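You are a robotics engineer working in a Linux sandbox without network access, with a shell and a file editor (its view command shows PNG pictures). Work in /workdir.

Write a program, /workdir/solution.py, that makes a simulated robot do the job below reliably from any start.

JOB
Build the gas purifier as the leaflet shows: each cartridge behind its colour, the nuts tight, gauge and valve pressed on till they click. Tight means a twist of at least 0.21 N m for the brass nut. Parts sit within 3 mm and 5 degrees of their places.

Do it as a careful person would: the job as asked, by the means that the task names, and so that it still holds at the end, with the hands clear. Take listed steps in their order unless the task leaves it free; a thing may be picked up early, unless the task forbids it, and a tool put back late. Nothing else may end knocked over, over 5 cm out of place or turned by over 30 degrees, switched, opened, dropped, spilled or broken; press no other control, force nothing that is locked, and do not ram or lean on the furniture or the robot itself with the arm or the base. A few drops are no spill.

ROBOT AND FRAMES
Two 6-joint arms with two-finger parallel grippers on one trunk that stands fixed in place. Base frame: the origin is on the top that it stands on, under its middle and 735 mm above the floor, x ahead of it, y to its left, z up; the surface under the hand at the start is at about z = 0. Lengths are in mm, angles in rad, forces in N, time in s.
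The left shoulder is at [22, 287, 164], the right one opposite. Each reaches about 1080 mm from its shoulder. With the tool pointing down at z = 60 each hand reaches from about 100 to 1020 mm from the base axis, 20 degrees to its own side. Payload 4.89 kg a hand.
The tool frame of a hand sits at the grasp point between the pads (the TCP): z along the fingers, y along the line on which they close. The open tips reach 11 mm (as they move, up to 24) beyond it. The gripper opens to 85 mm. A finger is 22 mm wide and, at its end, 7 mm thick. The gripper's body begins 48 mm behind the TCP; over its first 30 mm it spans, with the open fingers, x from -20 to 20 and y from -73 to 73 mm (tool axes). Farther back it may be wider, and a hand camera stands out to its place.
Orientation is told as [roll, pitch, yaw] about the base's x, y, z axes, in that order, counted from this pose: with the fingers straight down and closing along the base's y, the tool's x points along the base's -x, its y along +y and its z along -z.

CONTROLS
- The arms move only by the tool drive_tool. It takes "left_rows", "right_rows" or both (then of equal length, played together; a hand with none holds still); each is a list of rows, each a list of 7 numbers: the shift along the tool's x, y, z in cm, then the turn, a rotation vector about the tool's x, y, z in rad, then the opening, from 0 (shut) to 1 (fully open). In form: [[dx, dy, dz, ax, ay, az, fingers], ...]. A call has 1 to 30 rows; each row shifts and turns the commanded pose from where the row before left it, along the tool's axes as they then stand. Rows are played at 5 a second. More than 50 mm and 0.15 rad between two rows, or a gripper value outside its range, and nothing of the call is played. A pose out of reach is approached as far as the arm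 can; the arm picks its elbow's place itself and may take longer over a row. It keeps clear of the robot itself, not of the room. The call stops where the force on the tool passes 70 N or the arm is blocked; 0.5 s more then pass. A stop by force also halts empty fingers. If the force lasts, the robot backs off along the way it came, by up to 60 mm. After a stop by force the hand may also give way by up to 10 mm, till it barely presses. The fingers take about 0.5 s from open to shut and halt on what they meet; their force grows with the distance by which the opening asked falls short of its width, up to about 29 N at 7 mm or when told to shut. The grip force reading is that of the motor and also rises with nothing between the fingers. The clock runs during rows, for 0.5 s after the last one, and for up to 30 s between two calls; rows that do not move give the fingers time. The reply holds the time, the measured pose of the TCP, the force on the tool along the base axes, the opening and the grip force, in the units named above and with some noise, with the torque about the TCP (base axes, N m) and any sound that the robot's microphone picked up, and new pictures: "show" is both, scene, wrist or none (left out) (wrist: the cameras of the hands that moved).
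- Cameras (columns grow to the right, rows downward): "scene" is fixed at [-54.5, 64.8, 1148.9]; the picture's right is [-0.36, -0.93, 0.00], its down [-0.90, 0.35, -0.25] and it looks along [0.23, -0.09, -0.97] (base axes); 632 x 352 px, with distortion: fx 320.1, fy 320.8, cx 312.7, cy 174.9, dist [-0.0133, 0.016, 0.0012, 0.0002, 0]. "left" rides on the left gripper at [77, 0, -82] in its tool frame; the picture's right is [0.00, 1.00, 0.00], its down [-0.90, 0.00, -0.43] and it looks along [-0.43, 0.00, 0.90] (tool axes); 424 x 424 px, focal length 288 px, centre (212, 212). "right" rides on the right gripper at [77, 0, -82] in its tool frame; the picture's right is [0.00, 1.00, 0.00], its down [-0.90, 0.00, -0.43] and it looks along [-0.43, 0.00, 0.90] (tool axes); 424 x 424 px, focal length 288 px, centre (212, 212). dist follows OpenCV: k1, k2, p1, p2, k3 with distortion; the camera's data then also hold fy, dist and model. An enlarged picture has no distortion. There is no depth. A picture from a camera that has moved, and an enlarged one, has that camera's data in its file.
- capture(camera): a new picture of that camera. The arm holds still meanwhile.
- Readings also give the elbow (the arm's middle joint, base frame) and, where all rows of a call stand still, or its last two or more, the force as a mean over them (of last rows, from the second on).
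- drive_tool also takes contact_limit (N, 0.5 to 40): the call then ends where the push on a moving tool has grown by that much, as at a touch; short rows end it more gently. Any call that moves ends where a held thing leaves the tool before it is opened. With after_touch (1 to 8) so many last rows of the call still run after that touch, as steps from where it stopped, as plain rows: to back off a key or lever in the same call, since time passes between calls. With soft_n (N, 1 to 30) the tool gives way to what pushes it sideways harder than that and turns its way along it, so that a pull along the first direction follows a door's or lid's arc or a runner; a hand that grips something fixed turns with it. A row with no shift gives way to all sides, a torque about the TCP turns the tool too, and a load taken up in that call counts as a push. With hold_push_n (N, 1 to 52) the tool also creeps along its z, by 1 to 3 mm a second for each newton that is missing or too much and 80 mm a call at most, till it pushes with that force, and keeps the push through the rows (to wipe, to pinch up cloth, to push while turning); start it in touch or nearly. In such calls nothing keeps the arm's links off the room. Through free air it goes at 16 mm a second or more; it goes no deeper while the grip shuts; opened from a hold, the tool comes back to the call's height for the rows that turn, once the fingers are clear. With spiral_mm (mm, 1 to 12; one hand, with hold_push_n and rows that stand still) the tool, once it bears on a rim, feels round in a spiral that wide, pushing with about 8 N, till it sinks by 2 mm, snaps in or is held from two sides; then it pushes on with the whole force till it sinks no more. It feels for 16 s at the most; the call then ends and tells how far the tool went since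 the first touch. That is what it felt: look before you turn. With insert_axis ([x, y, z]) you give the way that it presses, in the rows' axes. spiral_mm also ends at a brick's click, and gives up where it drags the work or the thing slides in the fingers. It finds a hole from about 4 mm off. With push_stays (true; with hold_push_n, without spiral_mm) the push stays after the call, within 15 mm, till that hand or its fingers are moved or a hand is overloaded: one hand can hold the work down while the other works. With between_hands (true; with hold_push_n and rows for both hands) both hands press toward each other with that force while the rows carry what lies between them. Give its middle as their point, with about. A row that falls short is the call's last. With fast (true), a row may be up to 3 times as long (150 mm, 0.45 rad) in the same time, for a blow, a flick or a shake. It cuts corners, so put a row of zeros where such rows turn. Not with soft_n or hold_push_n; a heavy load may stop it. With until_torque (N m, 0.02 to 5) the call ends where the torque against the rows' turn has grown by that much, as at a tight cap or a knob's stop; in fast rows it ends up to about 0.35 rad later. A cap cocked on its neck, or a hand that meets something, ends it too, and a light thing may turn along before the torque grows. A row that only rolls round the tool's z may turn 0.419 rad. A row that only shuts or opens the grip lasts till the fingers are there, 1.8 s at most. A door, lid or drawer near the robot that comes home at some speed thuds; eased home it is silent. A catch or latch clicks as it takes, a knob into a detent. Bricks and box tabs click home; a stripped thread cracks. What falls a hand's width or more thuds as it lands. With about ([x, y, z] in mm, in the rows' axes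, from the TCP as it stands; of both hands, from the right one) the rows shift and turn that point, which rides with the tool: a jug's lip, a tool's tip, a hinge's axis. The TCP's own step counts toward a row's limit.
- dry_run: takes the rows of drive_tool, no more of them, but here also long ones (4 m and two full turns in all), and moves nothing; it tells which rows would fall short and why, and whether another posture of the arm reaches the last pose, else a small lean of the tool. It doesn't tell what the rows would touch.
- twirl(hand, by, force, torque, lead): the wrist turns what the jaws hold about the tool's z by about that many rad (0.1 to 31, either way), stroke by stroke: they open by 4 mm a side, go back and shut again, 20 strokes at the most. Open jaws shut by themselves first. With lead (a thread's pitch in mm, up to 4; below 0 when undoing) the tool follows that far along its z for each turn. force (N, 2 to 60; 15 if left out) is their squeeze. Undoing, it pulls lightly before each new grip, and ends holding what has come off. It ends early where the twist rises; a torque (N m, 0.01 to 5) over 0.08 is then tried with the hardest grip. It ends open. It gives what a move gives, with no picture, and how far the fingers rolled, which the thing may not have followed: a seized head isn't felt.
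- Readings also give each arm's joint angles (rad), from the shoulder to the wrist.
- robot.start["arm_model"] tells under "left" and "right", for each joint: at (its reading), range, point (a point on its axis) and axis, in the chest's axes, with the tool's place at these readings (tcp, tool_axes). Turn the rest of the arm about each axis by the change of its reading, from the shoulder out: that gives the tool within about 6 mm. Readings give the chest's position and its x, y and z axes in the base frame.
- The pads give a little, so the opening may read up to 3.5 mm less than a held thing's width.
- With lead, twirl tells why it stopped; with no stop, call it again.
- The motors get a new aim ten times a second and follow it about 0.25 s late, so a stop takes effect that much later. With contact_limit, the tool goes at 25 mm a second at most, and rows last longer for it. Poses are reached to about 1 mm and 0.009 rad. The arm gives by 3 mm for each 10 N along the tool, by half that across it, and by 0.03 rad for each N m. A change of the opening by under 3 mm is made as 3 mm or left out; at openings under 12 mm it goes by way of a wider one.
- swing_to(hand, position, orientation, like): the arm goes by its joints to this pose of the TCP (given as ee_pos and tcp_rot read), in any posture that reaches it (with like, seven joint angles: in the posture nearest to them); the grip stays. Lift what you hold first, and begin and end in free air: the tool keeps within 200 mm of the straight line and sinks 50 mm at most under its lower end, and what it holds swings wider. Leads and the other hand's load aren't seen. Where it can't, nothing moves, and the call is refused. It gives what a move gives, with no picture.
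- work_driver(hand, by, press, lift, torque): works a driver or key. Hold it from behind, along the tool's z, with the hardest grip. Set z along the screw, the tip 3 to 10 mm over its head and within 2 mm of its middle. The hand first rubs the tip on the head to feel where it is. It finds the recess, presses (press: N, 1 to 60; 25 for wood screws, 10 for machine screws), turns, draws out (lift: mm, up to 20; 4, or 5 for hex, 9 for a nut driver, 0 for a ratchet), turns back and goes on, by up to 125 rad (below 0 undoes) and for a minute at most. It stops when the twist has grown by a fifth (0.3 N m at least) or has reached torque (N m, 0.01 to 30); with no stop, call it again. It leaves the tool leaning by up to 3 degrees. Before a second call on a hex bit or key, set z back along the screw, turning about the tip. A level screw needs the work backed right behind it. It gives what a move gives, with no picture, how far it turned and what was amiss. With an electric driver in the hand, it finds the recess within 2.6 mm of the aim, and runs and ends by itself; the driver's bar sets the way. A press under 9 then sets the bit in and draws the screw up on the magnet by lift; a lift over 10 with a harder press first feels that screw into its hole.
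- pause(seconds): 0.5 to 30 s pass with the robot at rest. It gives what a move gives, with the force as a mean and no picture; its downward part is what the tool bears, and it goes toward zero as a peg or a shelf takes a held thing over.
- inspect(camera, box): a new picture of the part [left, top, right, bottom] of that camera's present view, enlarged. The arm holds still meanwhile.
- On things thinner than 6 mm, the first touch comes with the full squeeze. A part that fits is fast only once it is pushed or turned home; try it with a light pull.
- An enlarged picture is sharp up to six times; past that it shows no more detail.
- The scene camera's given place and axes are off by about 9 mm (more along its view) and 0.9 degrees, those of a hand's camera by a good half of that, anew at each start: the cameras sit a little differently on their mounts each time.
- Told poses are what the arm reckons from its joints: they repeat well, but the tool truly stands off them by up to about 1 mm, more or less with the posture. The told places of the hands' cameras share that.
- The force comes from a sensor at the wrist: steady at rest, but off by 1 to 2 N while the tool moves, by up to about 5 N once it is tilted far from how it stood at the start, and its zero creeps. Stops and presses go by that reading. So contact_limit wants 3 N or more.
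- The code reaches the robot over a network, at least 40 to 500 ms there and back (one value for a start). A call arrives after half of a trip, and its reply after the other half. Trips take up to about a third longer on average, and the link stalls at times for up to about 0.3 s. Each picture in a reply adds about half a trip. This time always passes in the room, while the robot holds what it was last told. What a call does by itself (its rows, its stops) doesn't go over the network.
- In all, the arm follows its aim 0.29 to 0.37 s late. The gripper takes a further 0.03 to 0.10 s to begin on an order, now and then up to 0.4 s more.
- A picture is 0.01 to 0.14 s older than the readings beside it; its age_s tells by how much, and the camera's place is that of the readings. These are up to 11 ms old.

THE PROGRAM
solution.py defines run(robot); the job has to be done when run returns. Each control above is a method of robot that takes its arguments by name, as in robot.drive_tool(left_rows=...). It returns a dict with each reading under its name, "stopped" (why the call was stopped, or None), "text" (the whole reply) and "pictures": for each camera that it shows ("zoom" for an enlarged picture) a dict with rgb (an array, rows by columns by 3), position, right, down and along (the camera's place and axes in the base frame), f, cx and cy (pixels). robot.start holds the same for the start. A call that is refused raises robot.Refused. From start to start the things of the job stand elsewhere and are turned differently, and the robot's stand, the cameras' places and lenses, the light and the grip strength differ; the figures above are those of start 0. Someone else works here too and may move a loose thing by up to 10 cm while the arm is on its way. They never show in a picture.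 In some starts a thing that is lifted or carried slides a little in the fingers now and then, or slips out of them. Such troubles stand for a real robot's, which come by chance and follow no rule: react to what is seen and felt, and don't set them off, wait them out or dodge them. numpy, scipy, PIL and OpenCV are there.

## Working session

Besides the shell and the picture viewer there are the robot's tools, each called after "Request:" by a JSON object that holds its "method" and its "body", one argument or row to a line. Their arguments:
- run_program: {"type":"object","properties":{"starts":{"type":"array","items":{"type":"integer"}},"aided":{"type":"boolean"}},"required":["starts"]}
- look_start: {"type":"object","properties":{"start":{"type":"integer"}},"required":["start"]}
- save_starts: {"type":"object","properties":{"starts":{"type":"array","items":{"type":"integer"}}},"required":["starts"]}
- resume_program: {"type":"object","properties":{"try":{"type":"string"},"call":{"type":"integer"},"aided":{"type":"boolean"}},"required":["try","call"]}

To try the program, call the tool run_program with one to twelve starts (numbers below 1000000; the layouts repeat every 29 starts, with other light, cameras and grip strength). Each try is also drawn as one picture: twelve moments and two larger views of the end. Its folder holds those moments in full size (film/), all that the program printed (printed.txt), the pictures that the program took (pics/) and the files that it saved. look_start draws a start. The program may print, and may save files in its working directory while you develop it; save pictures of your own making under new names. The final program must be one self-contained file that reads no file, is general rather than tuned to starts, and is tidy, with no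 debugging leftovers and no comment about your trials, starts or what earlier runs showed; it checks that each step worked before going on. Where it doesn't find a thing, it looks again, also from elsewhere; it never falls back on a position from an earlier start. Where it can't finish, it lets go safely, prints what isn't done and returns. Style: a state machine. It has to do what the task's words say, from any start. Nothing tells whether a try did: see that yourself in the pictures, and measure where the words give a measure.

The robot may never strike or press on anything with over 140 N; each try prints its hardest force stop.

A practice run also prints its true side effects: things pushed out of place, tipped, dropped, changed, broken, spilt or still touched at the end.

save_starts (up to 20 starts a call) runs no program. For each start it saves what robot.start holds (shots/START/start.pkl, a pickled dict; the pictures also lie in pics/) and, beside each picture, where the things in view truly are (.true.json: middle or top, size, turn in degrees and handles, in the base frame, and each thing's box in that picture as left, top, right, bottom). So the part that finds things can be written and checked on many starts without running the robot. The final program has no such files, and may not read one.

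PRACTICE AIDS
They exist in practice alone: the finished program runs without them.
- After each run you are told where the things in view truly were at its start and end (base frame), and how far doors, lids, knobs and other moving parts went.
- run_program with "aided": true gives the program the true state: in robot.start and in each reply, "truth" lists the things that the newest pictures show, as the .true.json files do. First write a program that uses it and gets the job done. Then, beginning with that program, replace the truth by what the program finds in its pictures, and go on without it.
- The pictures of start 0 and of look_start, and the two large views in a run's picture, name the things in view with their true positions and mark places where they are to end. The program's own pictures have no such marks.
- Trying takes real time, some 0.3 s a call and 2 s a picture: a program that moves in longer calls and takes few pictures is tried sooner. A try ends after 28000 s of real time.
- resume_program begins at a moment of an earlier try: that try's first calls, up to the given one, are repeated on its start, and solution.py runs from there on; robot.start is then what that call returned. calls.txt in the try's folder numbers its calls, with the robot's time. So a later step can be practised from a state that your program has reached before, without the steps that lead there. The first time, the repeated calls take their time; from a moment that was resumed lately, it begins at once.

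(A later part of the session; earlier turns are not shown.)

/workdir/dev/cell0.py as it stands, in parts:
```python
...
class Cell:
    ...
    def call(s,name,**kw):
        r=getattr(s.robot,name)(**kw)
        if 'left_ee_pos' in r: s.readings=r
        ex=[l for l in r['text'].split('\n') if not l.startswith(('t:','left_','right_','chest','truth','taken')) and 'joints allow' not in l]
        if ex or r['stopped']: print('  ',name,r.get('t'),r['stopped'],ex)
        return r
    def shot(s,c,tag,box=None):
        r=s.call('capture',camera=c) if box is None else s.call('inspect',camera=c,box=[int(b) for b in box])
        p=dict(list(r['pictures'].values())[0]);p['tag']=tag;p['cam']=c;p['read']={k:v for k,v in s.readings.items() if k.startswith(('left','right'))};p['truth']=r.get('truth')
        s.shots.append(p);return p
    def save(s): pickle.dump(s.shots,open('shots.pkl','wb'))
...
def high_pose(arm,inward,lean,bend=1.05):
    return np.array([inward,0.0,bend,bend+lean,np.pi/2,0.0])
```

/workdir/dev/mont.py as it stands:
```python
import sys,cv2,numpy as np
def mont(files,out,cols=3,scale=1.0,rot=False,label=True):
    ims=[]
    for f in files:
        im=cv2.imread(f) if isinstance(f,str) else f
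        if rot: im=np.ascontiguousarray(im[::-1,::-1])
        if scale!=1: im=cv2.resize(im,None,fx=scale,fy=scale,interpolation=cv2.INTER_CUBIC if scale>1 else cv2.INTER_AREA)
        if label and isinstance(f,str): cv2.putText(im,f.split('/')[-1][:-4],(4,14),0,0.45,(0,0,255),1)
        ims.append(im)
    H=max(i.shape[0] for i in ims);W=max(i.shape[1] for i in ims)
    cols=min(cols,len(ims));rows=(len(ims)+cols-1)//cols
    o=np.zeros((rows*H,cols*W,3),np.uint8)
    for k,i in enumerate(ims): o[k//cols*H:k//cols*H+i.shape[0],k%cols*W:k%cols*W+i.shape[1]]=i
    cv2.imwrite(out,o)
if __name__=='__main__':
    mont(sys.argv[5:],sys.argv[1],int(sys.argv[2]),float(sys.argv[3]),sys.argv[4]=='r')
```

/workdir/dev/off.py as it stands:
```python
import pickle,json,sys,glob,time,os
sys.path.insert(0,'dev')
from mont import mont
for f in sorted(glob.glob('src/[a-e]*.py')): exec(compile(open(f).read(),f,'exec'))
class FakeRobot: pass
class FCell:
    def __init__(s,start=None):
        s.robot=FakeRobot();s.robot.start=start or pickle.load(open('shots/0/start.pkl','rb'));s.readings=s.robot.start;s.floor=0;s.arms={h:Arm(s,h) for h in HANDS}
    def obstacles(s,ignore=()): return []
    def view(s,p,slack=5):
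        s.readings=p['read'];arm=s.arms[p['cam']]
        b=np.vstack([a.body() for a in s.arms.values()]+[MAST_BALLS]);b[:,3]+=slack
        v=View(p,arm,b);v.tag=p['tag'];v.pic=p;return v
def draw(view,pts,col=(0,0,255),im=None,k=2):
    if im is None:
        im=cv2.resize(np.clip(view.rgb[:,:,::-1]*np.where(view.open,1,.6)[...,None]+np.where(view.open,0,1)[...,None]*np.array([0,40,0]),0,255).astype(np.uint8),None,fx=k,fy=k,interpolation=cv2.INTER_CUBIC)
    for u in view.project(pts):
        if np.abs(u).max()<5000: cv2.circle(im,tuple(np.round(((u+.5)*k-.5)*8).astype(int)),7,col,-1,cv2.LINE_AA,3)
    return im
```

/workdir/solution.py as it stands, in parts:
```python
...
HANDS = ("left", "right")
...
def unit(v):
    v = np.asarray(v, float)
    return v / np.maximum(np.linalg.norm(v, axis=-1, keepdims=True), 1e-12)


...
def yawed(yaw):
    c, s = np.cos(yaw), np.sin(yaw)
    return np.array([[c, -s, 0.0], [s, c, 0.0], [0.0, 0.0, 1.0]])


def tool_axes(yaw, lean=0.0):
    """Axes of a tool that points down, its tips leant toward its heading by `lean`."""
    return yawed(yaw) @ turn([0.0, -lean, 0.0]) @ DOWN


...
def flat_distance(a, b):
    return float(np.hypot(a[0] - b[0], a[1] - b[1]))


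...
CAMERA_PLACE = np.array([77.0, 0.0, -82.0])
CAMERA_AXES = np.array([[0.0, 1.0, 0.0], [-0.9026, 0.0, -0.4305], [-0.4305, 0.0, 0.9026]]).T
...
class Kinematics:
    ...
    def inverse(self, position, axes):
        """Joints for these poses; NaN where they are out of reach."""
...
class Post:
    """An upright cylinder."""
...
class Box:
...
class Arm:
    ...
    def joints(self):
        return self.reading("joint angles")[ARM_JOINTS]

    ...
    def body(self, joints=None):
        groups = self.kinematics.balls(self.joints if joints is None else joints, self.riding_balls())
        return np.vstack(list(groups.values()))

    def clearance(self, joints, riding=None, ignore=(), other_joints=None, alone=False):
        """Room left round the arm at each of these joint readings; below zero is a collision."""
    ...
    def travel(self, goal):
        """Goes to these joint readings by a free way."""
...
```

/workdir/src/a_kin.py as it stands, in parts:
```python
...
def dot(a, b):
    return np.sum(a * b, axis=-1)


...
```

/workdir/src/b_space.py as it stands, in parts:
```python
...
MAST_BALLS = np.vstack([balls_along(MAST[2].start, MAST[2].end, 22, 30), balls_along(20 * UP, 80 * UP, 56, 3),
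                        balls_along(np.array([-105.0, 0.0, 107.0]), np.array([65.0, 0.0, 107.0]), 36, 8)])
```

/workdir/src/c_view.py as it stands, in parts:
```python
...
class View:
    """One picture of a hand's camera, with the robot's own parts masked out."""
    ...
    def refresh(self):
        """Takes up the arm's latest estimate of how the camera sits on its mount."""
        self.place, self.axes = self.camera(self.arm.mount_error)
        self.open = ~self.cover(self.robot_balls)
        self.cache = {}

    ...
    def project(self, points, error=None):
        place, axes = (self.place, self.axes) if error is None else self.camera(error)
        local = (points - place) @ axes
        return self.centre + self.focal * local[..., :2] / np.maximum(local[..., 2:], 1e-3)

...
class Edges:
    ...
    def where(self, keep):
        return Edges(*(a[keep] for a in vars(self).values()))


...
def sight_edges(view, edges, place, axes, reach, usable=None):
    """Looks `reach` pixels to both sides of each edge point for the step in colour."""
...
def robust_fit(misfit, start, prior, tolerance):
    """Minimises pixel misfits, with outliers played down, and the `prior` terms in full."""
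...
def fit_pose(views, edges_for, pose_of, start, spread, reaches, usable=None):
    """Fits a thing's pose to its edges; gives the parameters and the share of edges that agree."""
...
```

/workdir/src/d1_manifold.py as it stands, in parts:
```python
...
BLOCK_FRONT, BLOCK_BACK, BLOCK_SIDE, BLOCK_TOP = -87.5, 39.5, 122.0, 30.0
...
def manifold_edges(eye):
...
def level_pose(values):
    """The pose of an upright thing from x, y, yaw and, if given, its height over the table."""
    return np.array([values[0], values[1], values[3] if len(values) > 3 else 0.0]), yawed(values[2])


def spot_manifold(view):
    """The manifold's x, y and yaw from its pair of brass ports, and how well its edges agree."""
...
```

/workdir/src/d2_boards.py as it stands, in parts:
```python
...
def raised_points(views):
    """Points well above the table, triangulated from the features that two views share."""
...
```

View /workdir/v/a.png

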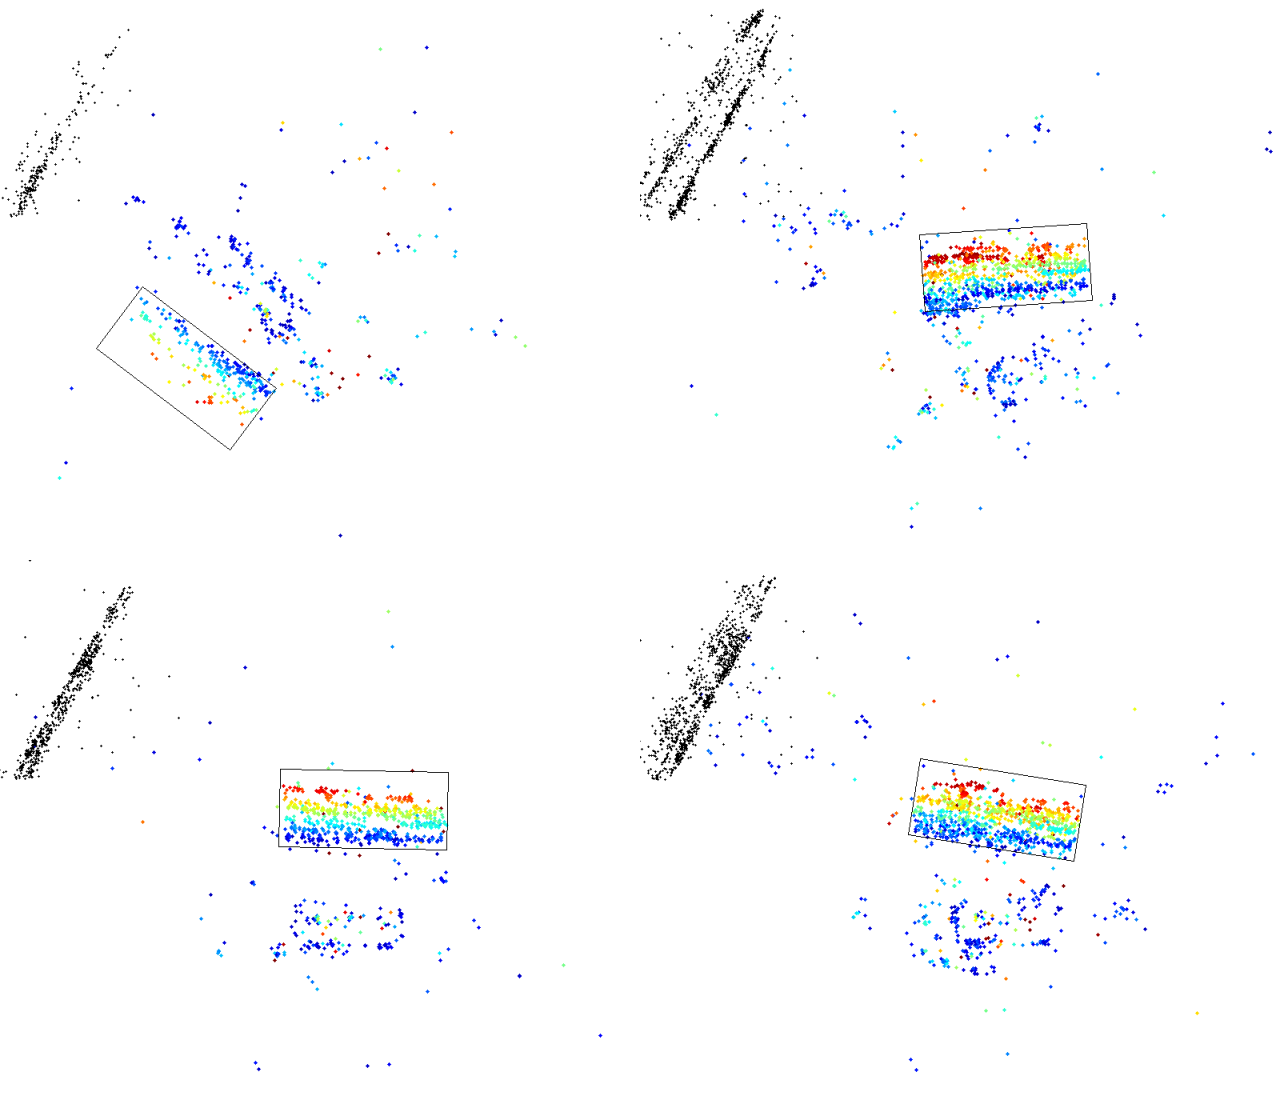

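```bash
cd /workdir; cat >> src/d2_boards.py <<'E'


BOARD_WIDTH, BOARD_TOP, BOARD_SLOPE, BOARD_DEPTH = 420.0, 265.0, 0.51, 193.0


@dataclass(eq=False)
class Board:
    """A standing leaflet: `place` is the middle of its front edge, and it leans back along `yaw`."""
    place: np.ndarray
    yaw: float
    half_width: float

    def distance(self, p):
        x, y, z = np.moveaxis((p - self.place) @ yawed(self.yaw), -1, 0)
        back_slope = (BOARD_DEPTH - BOARD_SLOPE * BOARD_TOP) / BOARD_TOP
        section = np.max([(BOARD_SLOPE * z - x) / np.hypot(1, BOARD_SLOPE), z - BOARD_TOP,
                          (x - BOARD_DEPTH + back_slope * z) / np.hypot(1, back_slope)], 0)
        side = np.abs(y) - self.half_width
        return np.hypot(np.maximum(section, 0), np.maximum(side, 0)) + np.minimum(np.maximum(section, side), 0)

    def corners(self):
        section = [(0.0, 0.0), (BOARD_SLOPE * BOARD_TOP, BOARD_TOP), (BOARD_DEPTH, 0.0)]
        local = [[x, side * self.half_width, z] for x, z in section for side in (-1, 1)]
        return self.place + np.array(local) @ yawed(self.yaw).T


def find_boards(points):
    """The leaning sheets in a cloud of points."""
    boards = []
    while len(points) > 30 and len(boards) < 3:
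        most, best = 0, None
        for yaw in np.radians(np.arange(0, 360, 2)):
            x, y, z = (points @ yawed(yaw)).T
            counts, xs, ys = np.histogram2d(x - BOARD_SLOPE * z, y, (500, 150), [[-1500, 1500]] * 2,
                                            weights=np.minimum(z / 100, 1))
            counts = ndimage.uniform_filter(counts, (3, 21), mode="constant") * 63
            i, j = np.unravel_index(counts.argmax(), counts.shape)
            if counts[i, j] > most:
                most, best = counts[i, j], (yaw, xs[i] + 3, ys[j] + 10)
        if most < 25:
            break
        yaw, front, middle = best
        for _ in range(4):
            x, y, z = (points @ yawed(yaw)).T
            on = (np.abs(x - BOARD_SLOPE * z - front) < 12) & (np.abs(y - middle) < 235) & (z < BOARD_TOP + 15)
            slope = np.polyfit(y[on], (x - BOARD_SLOPE * z)[on], 1)[0]
            yaw -= slope
            x, y, z = (points[on] @ yawed(yaw)).T
            front, (low, high) = np.median(x - BOARD_SLOPE * z), np.percentile(y, [0.7, 99.3])
            middle = (low + high) / 2
        unseen = max(0.0, BOARD_WIDTH - 35 - (high - low)) / 2
        board = Board(yawed(yaw) @ [front, middle, 0.0], yaw, BOARD_WIDTH / 2 + 4 + unseen)
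        if np.ptp(np.percentile(z, [5, 95])) > 90 and high - low > 120:
            boards.append(board)
        points = points[(board.distance(points) > 40) & ~on]
    return boards
E
cat >> src/d1_manifold.py <<'E'


class Manifold:
    """Where the manifold stands, for each hand as that hand reckons."""

    def __init__(self, values):
        self.values = np.array(values[:3], float)
        self.by_hand = {hand: np.append(self.values, 0.0) for hand in HANDS}
        self.views = []

    @property
    def yaw(self):
        return self.values[2]

    def point(self, local, hand=None):
        place, axes = level_pose(self.values if hand is None else self.by_hand[hand])
        return place + np.asarray(local, float) @ axes.T

    def block(self):
        middle = [(BLOCK_FRONT + BLOCK_BACK) / 2, 0.0, BLOCK_TOP / 2]
        half = [(BLOCK_BACK - BLOCK_FRONT) / 2, BLOCK_SIDE, BLOCK_TOP / 2]
        return Box(self.point(middle), yawed(self.yaw), np.array(half))

    def fittings(self):
        """The lugs and hose nipples on its two ends."""
        return [Box(self.point([-3.0, side * (BLOCK_SIDE + 10), 12.0]), yawed(self.yaw), np.array([34.0, 12.0, 12.0]))
                for side in (-1, 1)]

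    def add_view(self, view):
        """Keeps a view for the calibration if the manifold shows well in it."""
        values, share = spot_manifold(view)
        if share < 0.5 or flat_distance(values, self.values) > 40:
            values, share = fit_pose([view], manifold_edges, level_pose, self.by_hand[view.arm.name],
                                     np.array([8.0, 8.0, 0.02, 4.0]), (12, 8, 5, 3, 2))
        if share >= 0.5:
            self.views.append((view, values))
        return share >= 0.5

    def calibrate(self, arms):
        """Solves for the manifold's pose and for how both cameras sit on their mounts."""
        spread = np.array([1e3, 1e3, 10.0] + [4.0, 4.0, 4.0, 0.007, 0.007, 0.007, 0.8, 0.8, 0.002, 0.6] * 2)
        start = np.concatenate([self.values, np.zeros(20)])
        values, poses = start, [pose for _, pose in self.views]

        def of_hand(v, hand):
            own = v[3 + 10 * HANDS.index(hand):][:10]
            return own[:6], np.append(v[:3], 0.0) + own[6:]

        for reach in (4, 3, 2):
            sightings = []
            for (view, _), pose in zip(self.views, poses):
                place, axes = level_pose(pose)
                sightings.append(sight_edges(view, manifold_edges((view.place - place) @ axes), place, axes, reach))

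            def misfit(v):
                parts = []
                for s in sightings:
                    error, pose = of_hand(v, s.view.arm.name)
                    parts.append(s.misfit(*level_pose(pose), error) * s.weights)
                return np.concatenate(parts)

            values = robust_fit(misfit, values, lambda v: 1.5 * (v - start) / spread, 30.0 if reach == 4 else 1.5)
            values = robust_fit(misfit, values, lambda v: 1.5 * (v - start) / spread, 1.0)
            for hand in HANDS:
                arms[hand].mount_error, self.by_hand[hand] = of_hand(values, hand)
            for view, _ in self.views:
                view.refresh()
            poses = [self.by_hand[view.arm.name] for view, _ in self.views]
        self.values = values[:3]
        self.views = [(view, pose) for (view, _), pose in zip(self.views, poses)]
        return float(np.median(np.abs(misfit(values))))
E
cat > dev/cell1.py <<'E'
def view(c,h,tag,box=None,slack=4):
    p=c.shot(h,tag,box)
    b=np.vstack([a.body() for a in c.arms.values()]+[MAST_BALLS]);b[:,3]+=slack
    return View(p,c.arms[h],b)
def eye_pose(target,yaw,lean,distance,aim=0.0):
    axes=tool_axes(yaw,lean)
    sight=axes@CAMERA_AXES@unit([0,np.tan(aim),1])
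    return target-distance*sight-axes@CAMERA_PLACE,axes
def survey(c):
    V=[]
    for h in HANDS:
        a=c.arms[h];q=high_pose(a,0,0);q[0]=a.joints[0];a.travel(q)
    for h in sorted(HANDS,key=lambda h:-c.arms[h].joints[0]):
        a=c.arms[h];a.travel(high_pose(a,0,-0.1))
    for h in HANDS:
        a=c.arms[h]
        for k,(inw,lean) in enumerate([(0,-0.1),(0,-0.55),(0.65,-0.6),(0.65,-0.1)]):
            a.travel(high_pose(a,inw,lean));V.append(view(c,h,f'ov{k}',slack=7))
        a.travel(high_pose(a,-0.1,0.0))
    found=[spot_manifold(v) for v in V]
    m=Manifold(max(found,key=lambda f:f[1])[0])
    for v in V: m.add_view(v)
    r=m.calibrate(c.arms)
    for v in V: v.refresh()
    boards=find_boards(raised_points(V))
    c.things=boards+[m.block()]+[Post(m.point([0,y,0]),5,152) for y in(-79,0,79)];c.floor=110
    target=m.point([-20,0,55])
    for h in HANDS:
        a=c.arms[h]
        for k,(dy,lean,dist) in enumerate([(0,0.25,330),(-2.4,0,290),(-1.3,0,370),(-1.2,0,260),(0,0,260),(1.2,0,260),(1.3,0,370),(2.4,0,290)]):
            q=a.kinematics.inverse(*eye_pose(target,m.yaw+dy,lean,dist,-0.08))
            if a.clearance(q)[0]<10: continue
            try: a.travel(q)
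            except Trouble as e: print(e);continue
            z=int(145*290/dist*1.15);v=view(c,h,f'cal{k}',[212-z,189-z,212+z,189+z]);V.append(v)
            if not m.add_view(v): print('no manifold',h,k)
        try: a.travel(high_pose(a,-0.1,0.0))
        except Trouble as e: print(e)
    r=m.calibrate(c.arms)
    print('cal',round(r,2),len(m.views),[(b.place.round().tolist(),round(b.yaw,2),round(b.half_width)) for b in boards])
    return V,m
E
cat > dev/e4.py <<'E'
def run(robot):
    c=Cell(robot)
    try:
        V,m=survey(c)
    finally: c.save()
E
sed -i "s/chest','truth','taken'/chest','truth','taken','head pan'/" dev/cell0.py
cat src/[a-e]*.py dev/cell0.py dev/cell1.py dev/e4.py > solution.py
```

```text
(no output)
```

Request:
{"method": "run_program", "body": {
  "starts": [31,35,44,53]
}}

```text
start 31: the program ran to its end; ended at 69 s after 40 calls; force stops 0; side effects: none; picture: runs/008_start31/film.png
truly, at the start (base frame, mm): drying cartridge middle [320.0, 140.0, 42.0], turned -15.0 degrees; column sleeve middle [416.0, 22.0, 50.0], turned -170.0 degrees; oxygen cartridge middle [271.0, 270.0, 42.0], turned 89.0 degrees; column sleeve middle [163.0, 173.0, 50.0], turned 98.0 degrees; column lid middle [408.0, -58.0, 11.0], turned -157.0 degrees; carbon cartridge middle [174.0, 76.0, 42.0], turned -90.0 degrees; column sleeve middle [392.0, 252.0, 50.0], turned -53.0 degrees; column lid middle [342.0, -505.0, 11.0], turned 63.0 degrees; brass nut middle [348.0, -236.0, 9.0], turned -102.0 degrees; brass nut middle [266.0, -328.0, 9.0], turned 50.0 degrees; brass nut middle [312.0, -418.0, 9.0], turned -100.0 degrees; pressure gauge middle [411.0, -290.0, 18.0], turned -92.0 degrees; relief valve middle [378.0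, -399.0, 20.0], turned -75.0 degrees; purifier leaflet middle [566.0, -138.0, 133.0], turned -91.0 degrees
truly, at the end (base frame, mm): drying cartridge middle [320.0, 140.0, 42.0], turned -15.0 degrees; column sleeve middle [416.0, 22.0, 50.0], turned -170.0 degrees; column lid middle [118.0, -39.0, 11.0], turned -177.0 degrees; oxygen cartridge middle [271.0, 270.0, 42.0], turned 89.0 degrees; column sleeve middle [163.0, 173.0, 50.0], turned 98.0 degrees; column lid middle [408.0, -58.0, 11.0], turned -157.0 degrees; carbon cartridge middle [174.0, 76.0, 42.0], turned -90.0 degrees; column sleeve middle [392.0, 252.0, 50.0], turned -53.0 degrees; column lid middle [342.0, -505.0, 11.0], turned 63.0 degrees; brass nut middle [348.0, -236.0, 9.0], turned -102.0 degrees; brass nut middle [266.0, -328.0, 9.0], turned 50.0 degrees; brass nut middle [312.0, -418.0, 9.0], turned -100.0 degrees; pressure gauge middle [411.0, -290.0, 18.0], turned -92.0 degrees; relief valve middle [378.0, -399.0, 20.0], turned -75.0 degrees
   inspect None None ['1.45 times; it has an f, cx and cy of its own']
   inspect None None ['1.63 times; it has an f, cx and cy of its own']
   inspect None None ['1.15 times; it has an f, cx and cy of its own']
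   inspect None None ['1.63 times; it has an f, cx and cy of its own']
   inspect None None ['1.45 times; it has an f, cx and cy of its own']
   inspect None None ['1.63 times; it has an f, cx and cy of its own']
   inspect None None ['1.15 times; it has an f, cx and cy of its own']
   inspect None None ['1.63 times; it has an f, cx and cy of its own']
cal 0.48 16 [([472.0, -138.0, 0.0], np.float64(6.26), 214), ([217.0, -126.0, 0.0], np.float64(6.28), 218)]

start 35: the program ran to its end; ended at 74 s after 40 calls; force stops 0; side effects: none; picture: runs/008_start35/film.png
truly, at the start (base frame, mm): column sleeve middle [371.0, 319.0, 50.0], turned -22.0 degrees; column lid middle [63.0, -252.0, 11.0], turned -112.0 degrees; oxygen cartridge middle [241.0, 327.0, 42.0], turned 130.0 degrees; column sleeve middle [237.0, 516.0, 50.0], turned 111.0 degrees; column lid middle [416.0, -29.0, 11.0], turned 155.0 degrees; carbon cartridge middle [175.0, 139.0, 42.0], turned -72.0 degrees; column sleeve middle [413.0, 172.0, 50.0], turned -126.0 degrees; column lid middle [233.0, -446.0, 11.0], turned 9.0 degrees; brass nut middle [335.0, -158.0, 9.0], turned 129.0 degrees; brass nut middle [129.0, -134.0, 9.0], turned -93.0 degrees; brass nut middle [170.0, -216.0, 9.0], turned -62.0 degrees; pressure gauge middle [395.0, -192.0, 18.0], turned -87.0 degrees; relief valve middle [468.0, -226.0, 20.0], turned -109.0 degrees; purifier leaflet middle [591.0, 42.0, 133.0], turned -90.0 degrees; pellet case middle [620.0, -370.0, 9.0], turned -8.0 degrees; box leaflet middle [930.0, -161.0, 133.0], turned 0.0 degrees
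truly, at the end (base frame, mm): drying cartridge middle [151.0, 267.0, 42.0], turned -96.0 degrees; column sleeve middle [371.0, 319.0, 50.0], turned -22.0 degrees; column lid middle [63.0, -252.0, 11.0], turned -112.0 degrees; oxygen cartridge middle [241.0, 327.0, 42.0], turned 130.0 degrees; column lid middle [416.0, -29.0, 11.0], turned 155.0 degrees; carbon cartridge middle [175.0, 139.0, 42.0], turned -72.0 degrees; column sleeve middle [413.0, 172.0, 50.0], turned -126.0 degrees; column lid middle [233.0, -446.0, 11.0], turned 9.0 degrees; brass nut middle [335.0, -158.0, 9.0], turned 129.0 degrees; brass nut middle [129.0, -134.0, 9.0], turned -93.0 degrees; brass nut middle [170.0, -216.0, 9.0], turned -62.0 degrees; pressure gauge middle [395.0, -192.0, 18.0], turned -87.0 degrees; relief valve middle [468.0, -226.0, 20.0], turned -109.0 degrees
   inspect None None ['1.45 times; it has an f, cx and cy of its own']
   inspect None None ['1.63 times; it has an f, cx and cy of its own']
   inspect None None ['1.15 times; it has an f, cx and cy of its own']
   inspect None None ['1.63 times; it has an f, cx and cy of its own']
   inspect None None ['1.45 times; it has an f, cx and cy of its own']
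   inspect None None ['1.63 times; it has an f, cx and cy of its own']
   inspect None None ['1.15 times; it has an f, cx and cy of its own']
   inspect None None ['1.63 times; it has an f, cx and cy of its own']
cal 0.48 16 [([500.0, 39.0, 0.0], np.float64(0.01), 214), ([216.0, 125.0, 0.0], np.float64(0.06), 214)]

start 44: the program ran to its end; ended at 70 s after 44 calls; force stops 0; side effects: none; picture: runs/008_start44/film.png
truly, at the start (base frame, mm): drying cartridge middle [313.0, 258.0, 42.0], turned 164.0 degrees; column sleeve middle [394.0, -80.0, 50.0], turned -17.0 degrees; column lid middle [241.0, -524.0, 11.0], turned -23.0 degrees; oxygen cartridge middle [207.0, 310.0, 42.0], turned -101.0 degrees; column sleeve middle [78.0, 51.0, 50.0], turned -2.0 degrees; column lid middle [331.0, -375.0, 11.0], turned 104.0 degrees; carbon cartridge middle [151.0, 61.0, 42.0], turned -67.0 degrees; column sleeve middle [323.0, 118.0, 50.0], turned 75.0 degrees; column lid middle [322.0, -479.0, 11.0], turned -70.0 degrees; brass nut middle [343.0, -290.0, 9.0], turned -57.0 degrees; brass nut middle [136.0, -324.0, 9.0], turned -61.0 degrees; brass nut middle [197.0, -368.0, 9.0], turned -125.0 degrees; pressure gauge middle [285.0, -269.0, 18.0], turned -90.0 degrees; relief valve middle [458.0, -348.0, 20.0], turned -95.0 degrees; purifier leaflet middle [551.0, -94.0, 133.0], turned -88.0 degrees; pellet case middle [620.0, -470.0, 9.0], turned -8.0 degrees
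truly, at the end (base frame, mm): drying cartridge middle [313.0, 258.0, 42.0], turned 164.0 degrees; column sleeve middle [394.0, -80.0, 50.0], turned -17.0 degrees; column lid middle [241.0, -524.0, 11.0], turned -23.0 degrees; oxygen cartridge middle [207.0, 310.0, 42.0], turned -101.0 degrees; column sleeve middle [78.0, 51.0, 50.0], turned -2.0 degrees; column lid middle [331.0, -375.0, 11.0], turned 104.0 degrees; carbon cartridge middle [151.0, 61.0, 42.0], turned -67.0 degrees; column sleeve middle [323.0, 118.0, 50.0], turned 75.0 degrees; column lid middle [322.0, -479.0, 11.0], turned -70.0 degrees; brass nut middle [343.0, -290.0, 9.0], turned -57.0 degrees; brass nut middle [136.0, -324.0, 9.0], turned -61.0 degrees; brass nut middle [197.0, -368.0, 9.0], turned -125.0 degrees; pressure gauge middle [285.0, -269.0, 18.0], turned -90.0 degrees; relief valve middle [458.0, -348.0, 20.0], turned -95.0 degrees
   inspect None None ['1.45 times; it has an f, cx and cy of its own']
   inspect None None ['1.63 times; it has an f, cx and cy of its own']
   inspect None None ['1.15 times; it has an f, cx and cy of its own']
   inspect None None ['1.15 times; it has an f, cx and cy of its own']
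   inspect None None ['1.63 times; it has an f, cx and cy of its own']
   inspect None None ['1.45 times; it has an f, cx and cy of its own']
   inspect None None ['1.63 times; it has an f, cx and cy of its own']
   inspect None None ['1.15 times; it has an f, cx and cy of its own']
   inspect None None ['1.15 times; it has an f, cx and cy of its own']
   inspect None None ['1.63 times; it has an f, cx and cy of its own']
cal 0.51 18 [([458.0, -101.0, 0.0], np.float64(0.04), 214), ([243.0, -162.0, 0.0], np.float64(0.14), 214)]

start 53: the program ran to its end; ended at 81 s after 39 calls; force stops 0; side effects: none; picture: runs/008_start53/film.png
truly, at the start (base frame, mm): drying cartridge middle [179.0, 80.0, 42.0], turned -75.0 degrees; column sleeve middle [312.0, 190.0, 50.0], turned 31.0 degrees; column lid middle [355.0, -458.0, 11.0], turned -3.0 degrees; oxygen cartridge middle [92.0, 167.0, 42.0], turned -118.0 degrees; column sleeve middle [357.0, 1.0, 50.0], turned 102.0 degrees; column lid middle [328.0, -223.0, 11.0], turned 77.0 degrees; carbon cartridge middle [82.0, -179.0, 42.0], turned -103.0 degrees; column sleeve middle [245.0, -2.0, 50.0], turned -146.0 degrees; column lid middle [368.0, -328.0, 11.0], turned -84.0 degrees; brass nut middle [291.0, -395.0, 9.0], turned -121.0 degrees; brass nut middle [215.0, -424.0, 9.0], turned -99.0 degrees; brass nut middle [164.0, -522.0, 9.0], turned -79.0 degrees; pressure gauge middle [453.0, -387.0, 18.0], turned -91.0 degrees; relief valve middle [363.0, -528.0, 20.0], turned -111.0 degrees; purifier leaflet middle [531.0, -115.0, 133.0], turned -86.0 degrees
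truly, at the end (base frame, mm): drying cartridge middle [179.0, 80.0, 42.0], turned -75.0 degrees; column sleeve middle [312.0, 190.0, 50.0], turned 31.0 degrees; column lid middle [355.0, -458.0, 11.0], turned -3.0 degrees; oxygen cartridge middle [92.0, 167.0, 42.0], turned -118.0 degrees; column sleeve middle [357.0, 1.0, 50.0], turned 102.0 degrees; column lid middle [328.0, -223.0, 11.0], turned 77.0 degrees; carbon cartridge middle [82.0, -179.0, 42.0], turned -103.0 degrees; column sleeve middle [245.0, -2.0, 50.0], turned -146.0 degrees; column lid middle [368.0, -328.0, 11.0], turned -84.0 degrees; brass nut middle [291.0, -395.0, 9.0], turned -121.0 degrees; brass nut middle [215.0, -424.0, 9.0], turned -99.0 degrees; pressure gauge middle [453.0, -387.0, 18.0], turned -91.0 degrees; relief valve middle [363.0, -528.0, 20.0], turned -111.0 degrees
   inspect None None ['1.28 times; it has an f, cx and cy of its own']
   inspect None None ['1.63 times; it has an f, cx and cy of its own']
   inspect None None ['1.63 times; it has an f, cx and cy of its own']
   inspect None None ['1.45 times; it has an f, cx and cy of its own']
   inspect None None ['1.28 times; it has an f, cx and cy of its own']
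   inspect None None ['1.63 times; it has an f, cx and cy of its own']
   inspect None None ['1.63 times; it has an f, cx and cy of its own']
cal 0.5 14 [([436.0, -122.0, 0.0], np.float64(0.06), 214), ([284.0, -85.0, 0.0], np.float64(3.51), 214)]
```

```bash
cd /workdir; sed -i "s/if ex or r\['stopped'\]:/if (ex and name!='inspect') or r['stopped']:/" dev/cell0.py
cat > dev/t_geo.py <<'E'
exec(open('dev/off.py').read())
mode=sys.argv[1]
G=['BLOCK_FRONT','BLOCK_BACK','BLOCK_SIDE','BLOCK_TOP','ROD_PITCH','ROD_RADIUS','BOSS_RADIUS','BOSS_TOP','PORT_AHEAD','PORT_SIDE','HEX_RADIUS','HEX_TOP']
sets=[]
for n in (31,35,44,53):
    c=FCell();S=pickle.load(open(f'runs/008_start{n}/shots.pkl','rb'))
    if mode=='tcp':
        for p in S:
            C=np.array([p['right'],p['down'],p['along']]).T
            p['position']=np.array(p['read'][p['cam']+'_ee_pos'])+C@CAMERA_AXES.T@CAMERA_PLACE
    V=[c.view(p) for p in S if p['tag'].startswith('cal')]
    m=Manifold(max([spot_manifold(v) for v in V],key=lambda f:f[1])[0])
    for v in V: m.add_view(v)
    sets.append((c,m))
for it in range(5):
    J=[];R=[];blocks=[]
    for c,m in sets:
        r=m.calibrate(c.arms)
        if it in(0,4): print(round(r,3),m.values.round(2),[(c.arms[h].mount_error*[1,1,1,57,57,57]).round(2).tolist()+(m.by_hand[h]-np.r_[m.values,0]).round(2).tolist() for h in HANDS])
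        for h in HANDS:
            Jg=[];Jo=[];Rr=[]
            for v,_ in m.views:
                if v.arm.name!=h: continue
                pl,ax=level_pose(m.by_hand[h]);eye=(v.place-pl)@ax
                s=sight_edges(v,manifold_edges(eye),pl,ax,3);r0=s.misfit(pl,ax);w=s.weights/(1+(r0/.8)**2)
                cols=[]
                for g in G:
                    globals()[g]+=0.01;P=manifold_edges(eye).points;globals()[g]-=0.01
                    d,i=cKDTree(P).query(s.points);dP=np.where(d[:,None]<0.03,P[i]-s.points,0)
                    cols.append((dot(v.project(pl+(s.points+dP)@ax.T)-s.pixels,s.normals)-r0)/0.01)
                oc=[(s.misfit(pl,ax,v.arm.mount_error+1e-4*e)-r0)/1e-4 for e in np.eye(6)]+[(s.misfit(*level_pose(m.by_hand[h]+1e-4*e))-r0)/1e-4 for e in np.eye(4)[:3]]
                Jg.append(np.array(cols).T*w[:,None]);Jo.append(np.array(oc).T*w[:,None]);Rr.append(r0*w)
            Jg,Jo,Rr=np.vstack(Jg),np.vstack(Jo),np.concatenate(Rr)
            Q=np.linalg.qr(Jo)[0];J.append(Jg-Q@(Q.T@Jg));R.append(Rr-Q@(Q.T@Rr))
    J=np.vstack(J);R=np.concatenate(R)
    pri=np.eye(len(G))*.3;pri[3,3]=1e3
    d=-np.linalg.lstsq(np.vstack([J,pri]),np.r_[R,np.zeros(len(G))],rcond=None)[0]
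    for g,x in zip(G,d): globals()[g]+=x*1.3
print({g:round(float(globals()[g]),2) for g in G})
c,m=sets[0];ims=[]
for v,p in m.views[-9::2][:4]:
    pl,ax=level_pose(p);ims.append(draw(v,pl+manifold_edges((v.place-pl)@ax).points@ax.T))
mont(ims,'v/a.png',2,0.9,True)
E
python3 dev/t_geo.py tcp; python3 dev/t_geo.py cam
```

```text
0.496 [303.47 -69.82   0.  ] [[4.98, 6.95, 0.16, 0.0, 0.48, -0.34, 0.03, -0.11, -0.0, -0.06], [-0.65, 2.8, 6.31, 0.09, -0.0, 0.03, -0.03, 0.11, 0.0, 0.07]]
0.493 [3.0398e+02 3.0340e+01 1.0000e-02] [[8.03, 1.63, 4.14, -0.33, 0.54, -0.93, -0.21, 0.15, 0.0, -0.01], [10.71, 0.58, 12.86, 0.15, 0.03, -0.15, 0.21, -0.15, -0.0, -0.2]]
0.565 [304.06 -70.39  -0.  ] [[1.49, 1.99, 6.71, -0.3, 0.04, -0.03, -0.11, 0.31, -0.0, -0.01], [-1.33, 0.25, 4.25, 0.5, 0.37, -0.25, 0.11, -0.31, 0.0, 0.76]]
0.472 [ 254.05 -220.32    0.  ] [[-1.39, 3.93, 4.27, -0.03, -0.45, -0.19, 0.16, -0.04, -0.0, 0.04], [-0.06, 5.36, -1.71, 0.03, -0.25, 0.15, -0.16, 0.04, 0.0, 0.47]]
0.258 [303.58 -69.84   0.  ] [[5.65, 5.92, -3.33, -0.2, 0.38, -0.38, -0.01, -0.09, -0.0, -0.91], [-0.5, 2.02, 3.2, -0.05, -0.03, 0.06, 0.01, 0.09, 0.0, -0.8]]
0.25 [303.98  30.52   0.  ] [[8.53, 0.98, 0.15, -0.5, 0.47, -0.85, -0.2, -0.01, 0.0, -0.68], [11.62, -0.9, 9.13, -0.16, -0.06, 0.01, 0.2, 0.01, -0.0, -0.86]]
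0.243 [304.16 -70.47  -0.  ] [[1.66, 1.46, 3.36, -0.43, 0.01, -0.05, -0.12, 0.3, -0.0, -0.73], [-1.15, -0.34, 1.03, 0.37, 0.33, -0.24, 0.12, -0.3, 0.0, -0.08]]
0.264 [ 254.18 -220.39   -0.  ] [[-2.02, 4.29, 0.12, -0.09, -0.36, -0.3, 0.19, -0.02, -0.0, -0.04], [-0.15, 5.83, -5.76, 0.02, -0.25, 0.11, -0.19, 0.02, 0.0, -0.3]]
{'BLOCK_FRONT': -87.96, 'BLOCK_BACK': 39.58, 'BLOCK_SIDE': 123.82, 'BLOCK_TOP': 30.0, 'ROD_PITCH': 80.17, 'ROD_RADIUS': 3.76, 'BOSS_RADIUS': 18.08, 'BOSS_TOP': 41.62, 'PORT_AHEAD': -64.03, 'PORT_SIDE': 40.1, 'HEX_RADIUS': 10.17, 'HEX_TOP': 38.37}
0.504 [303.09 -70.19  -0.  ] [[5.85, 10.52, -0.52, -0.01, 0.31, -0.19, 0.43, 0.34, -0.0, 0.49], [-1.21, 3.45, 5.33, 0.16, 0.06, 0.18, -0.43, -0.34, 0.0, 0.14]]
0.51 [303.58  29.72   0.  ] [[8.66, 1.86, 4.17, -0.23, 0.37, -0.73, 0.12, 0.23, -0.0, 0.11], [10.7, 0.46, 11.97, 0.1, 0.03, 0.0, -0.12, -0.23, 0.0, -0.56]]
0.562 [303.48 -70.53  -0.  ] [[1.49, 2.02, 6.78, -0.24, 0.04, 0.06, 0.45, 0.29, 0.0, 0.3], [-0.86, 0.97, 3.29, 0.54, 0.28, -0.13, -0.45, -0.29, -0.0, 0.65]]
0.494 [ 253.55 -220.      0.  ] [[-1.79, 3.94, 4.82, 0.03, -0.41, -0.32, 0.38, -0.17, -0.0, 0.06], [-0.39, 5.52, -2.4, 0.01, -0.21, -0.05, -0.38, 0.17, 0.0, 0.11]]
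0.231 [303.23 -70.19  -0.  ] [[6.46, 10.12, -4.4, -0.13, 0.23, -0.21, 0.41, 0.34, -0.0, -0.23], [-0.9, 2.71, 1.71, 0.0, 0.01, 0.16, -0.41, -0.34, 0.0, -0.67]]
0.254 [303.61  29.92  -0.  ] [[9.77, 1.29, -0.31, -0.44, 0.22, -0.55, 0.11, 0.26, -0.0, -0.34], [11.51, -0.99, 7.94, -0.2, -0.06, 0.15, -0.11, -0.26, 0.0, -1.26]]
0.243 [303.56 -70.5   -0.  ] [[1.57, 1.86, 2.71, -0.37, 0.05, -0.04, 0.4, 0.32, 0.0, -0.03], [-0.61, 0.65, -0.31, 0.45, 0.24, -0.14, -0.4, -0.32, -0.0, -0.19]]
0.291 [ 253.71 -220.13    0.  ] [[-2.19, 4.7, -0.14, -0.01, -0.36, -0.41, 0.4, -0.22, -0.0, -0.03], [-0.67, 6.11, -6.48, 0.04, -0.18, -0.06, -0.4, 0.22, 0.0, -0.94]]
{'BLOCK_FRONT': -88.01, 'BLOCK_BACK': 39.65, 'BLOCK_SIDE': 123.99, 'BLOCK_TOP': 30.0, 'ROD_PITCH': 80.23, 'ROD_RADIUS': 3.76, 'BOSS_RADIUS': 18.08, 'BOSS_TOP': 41.63, 'PORT_AHEAD': -64.09, 'PORT_SIDE': 40.14, 'HEX_RADIUS': 10.18, 'HEX_TOP': 38.46}
```

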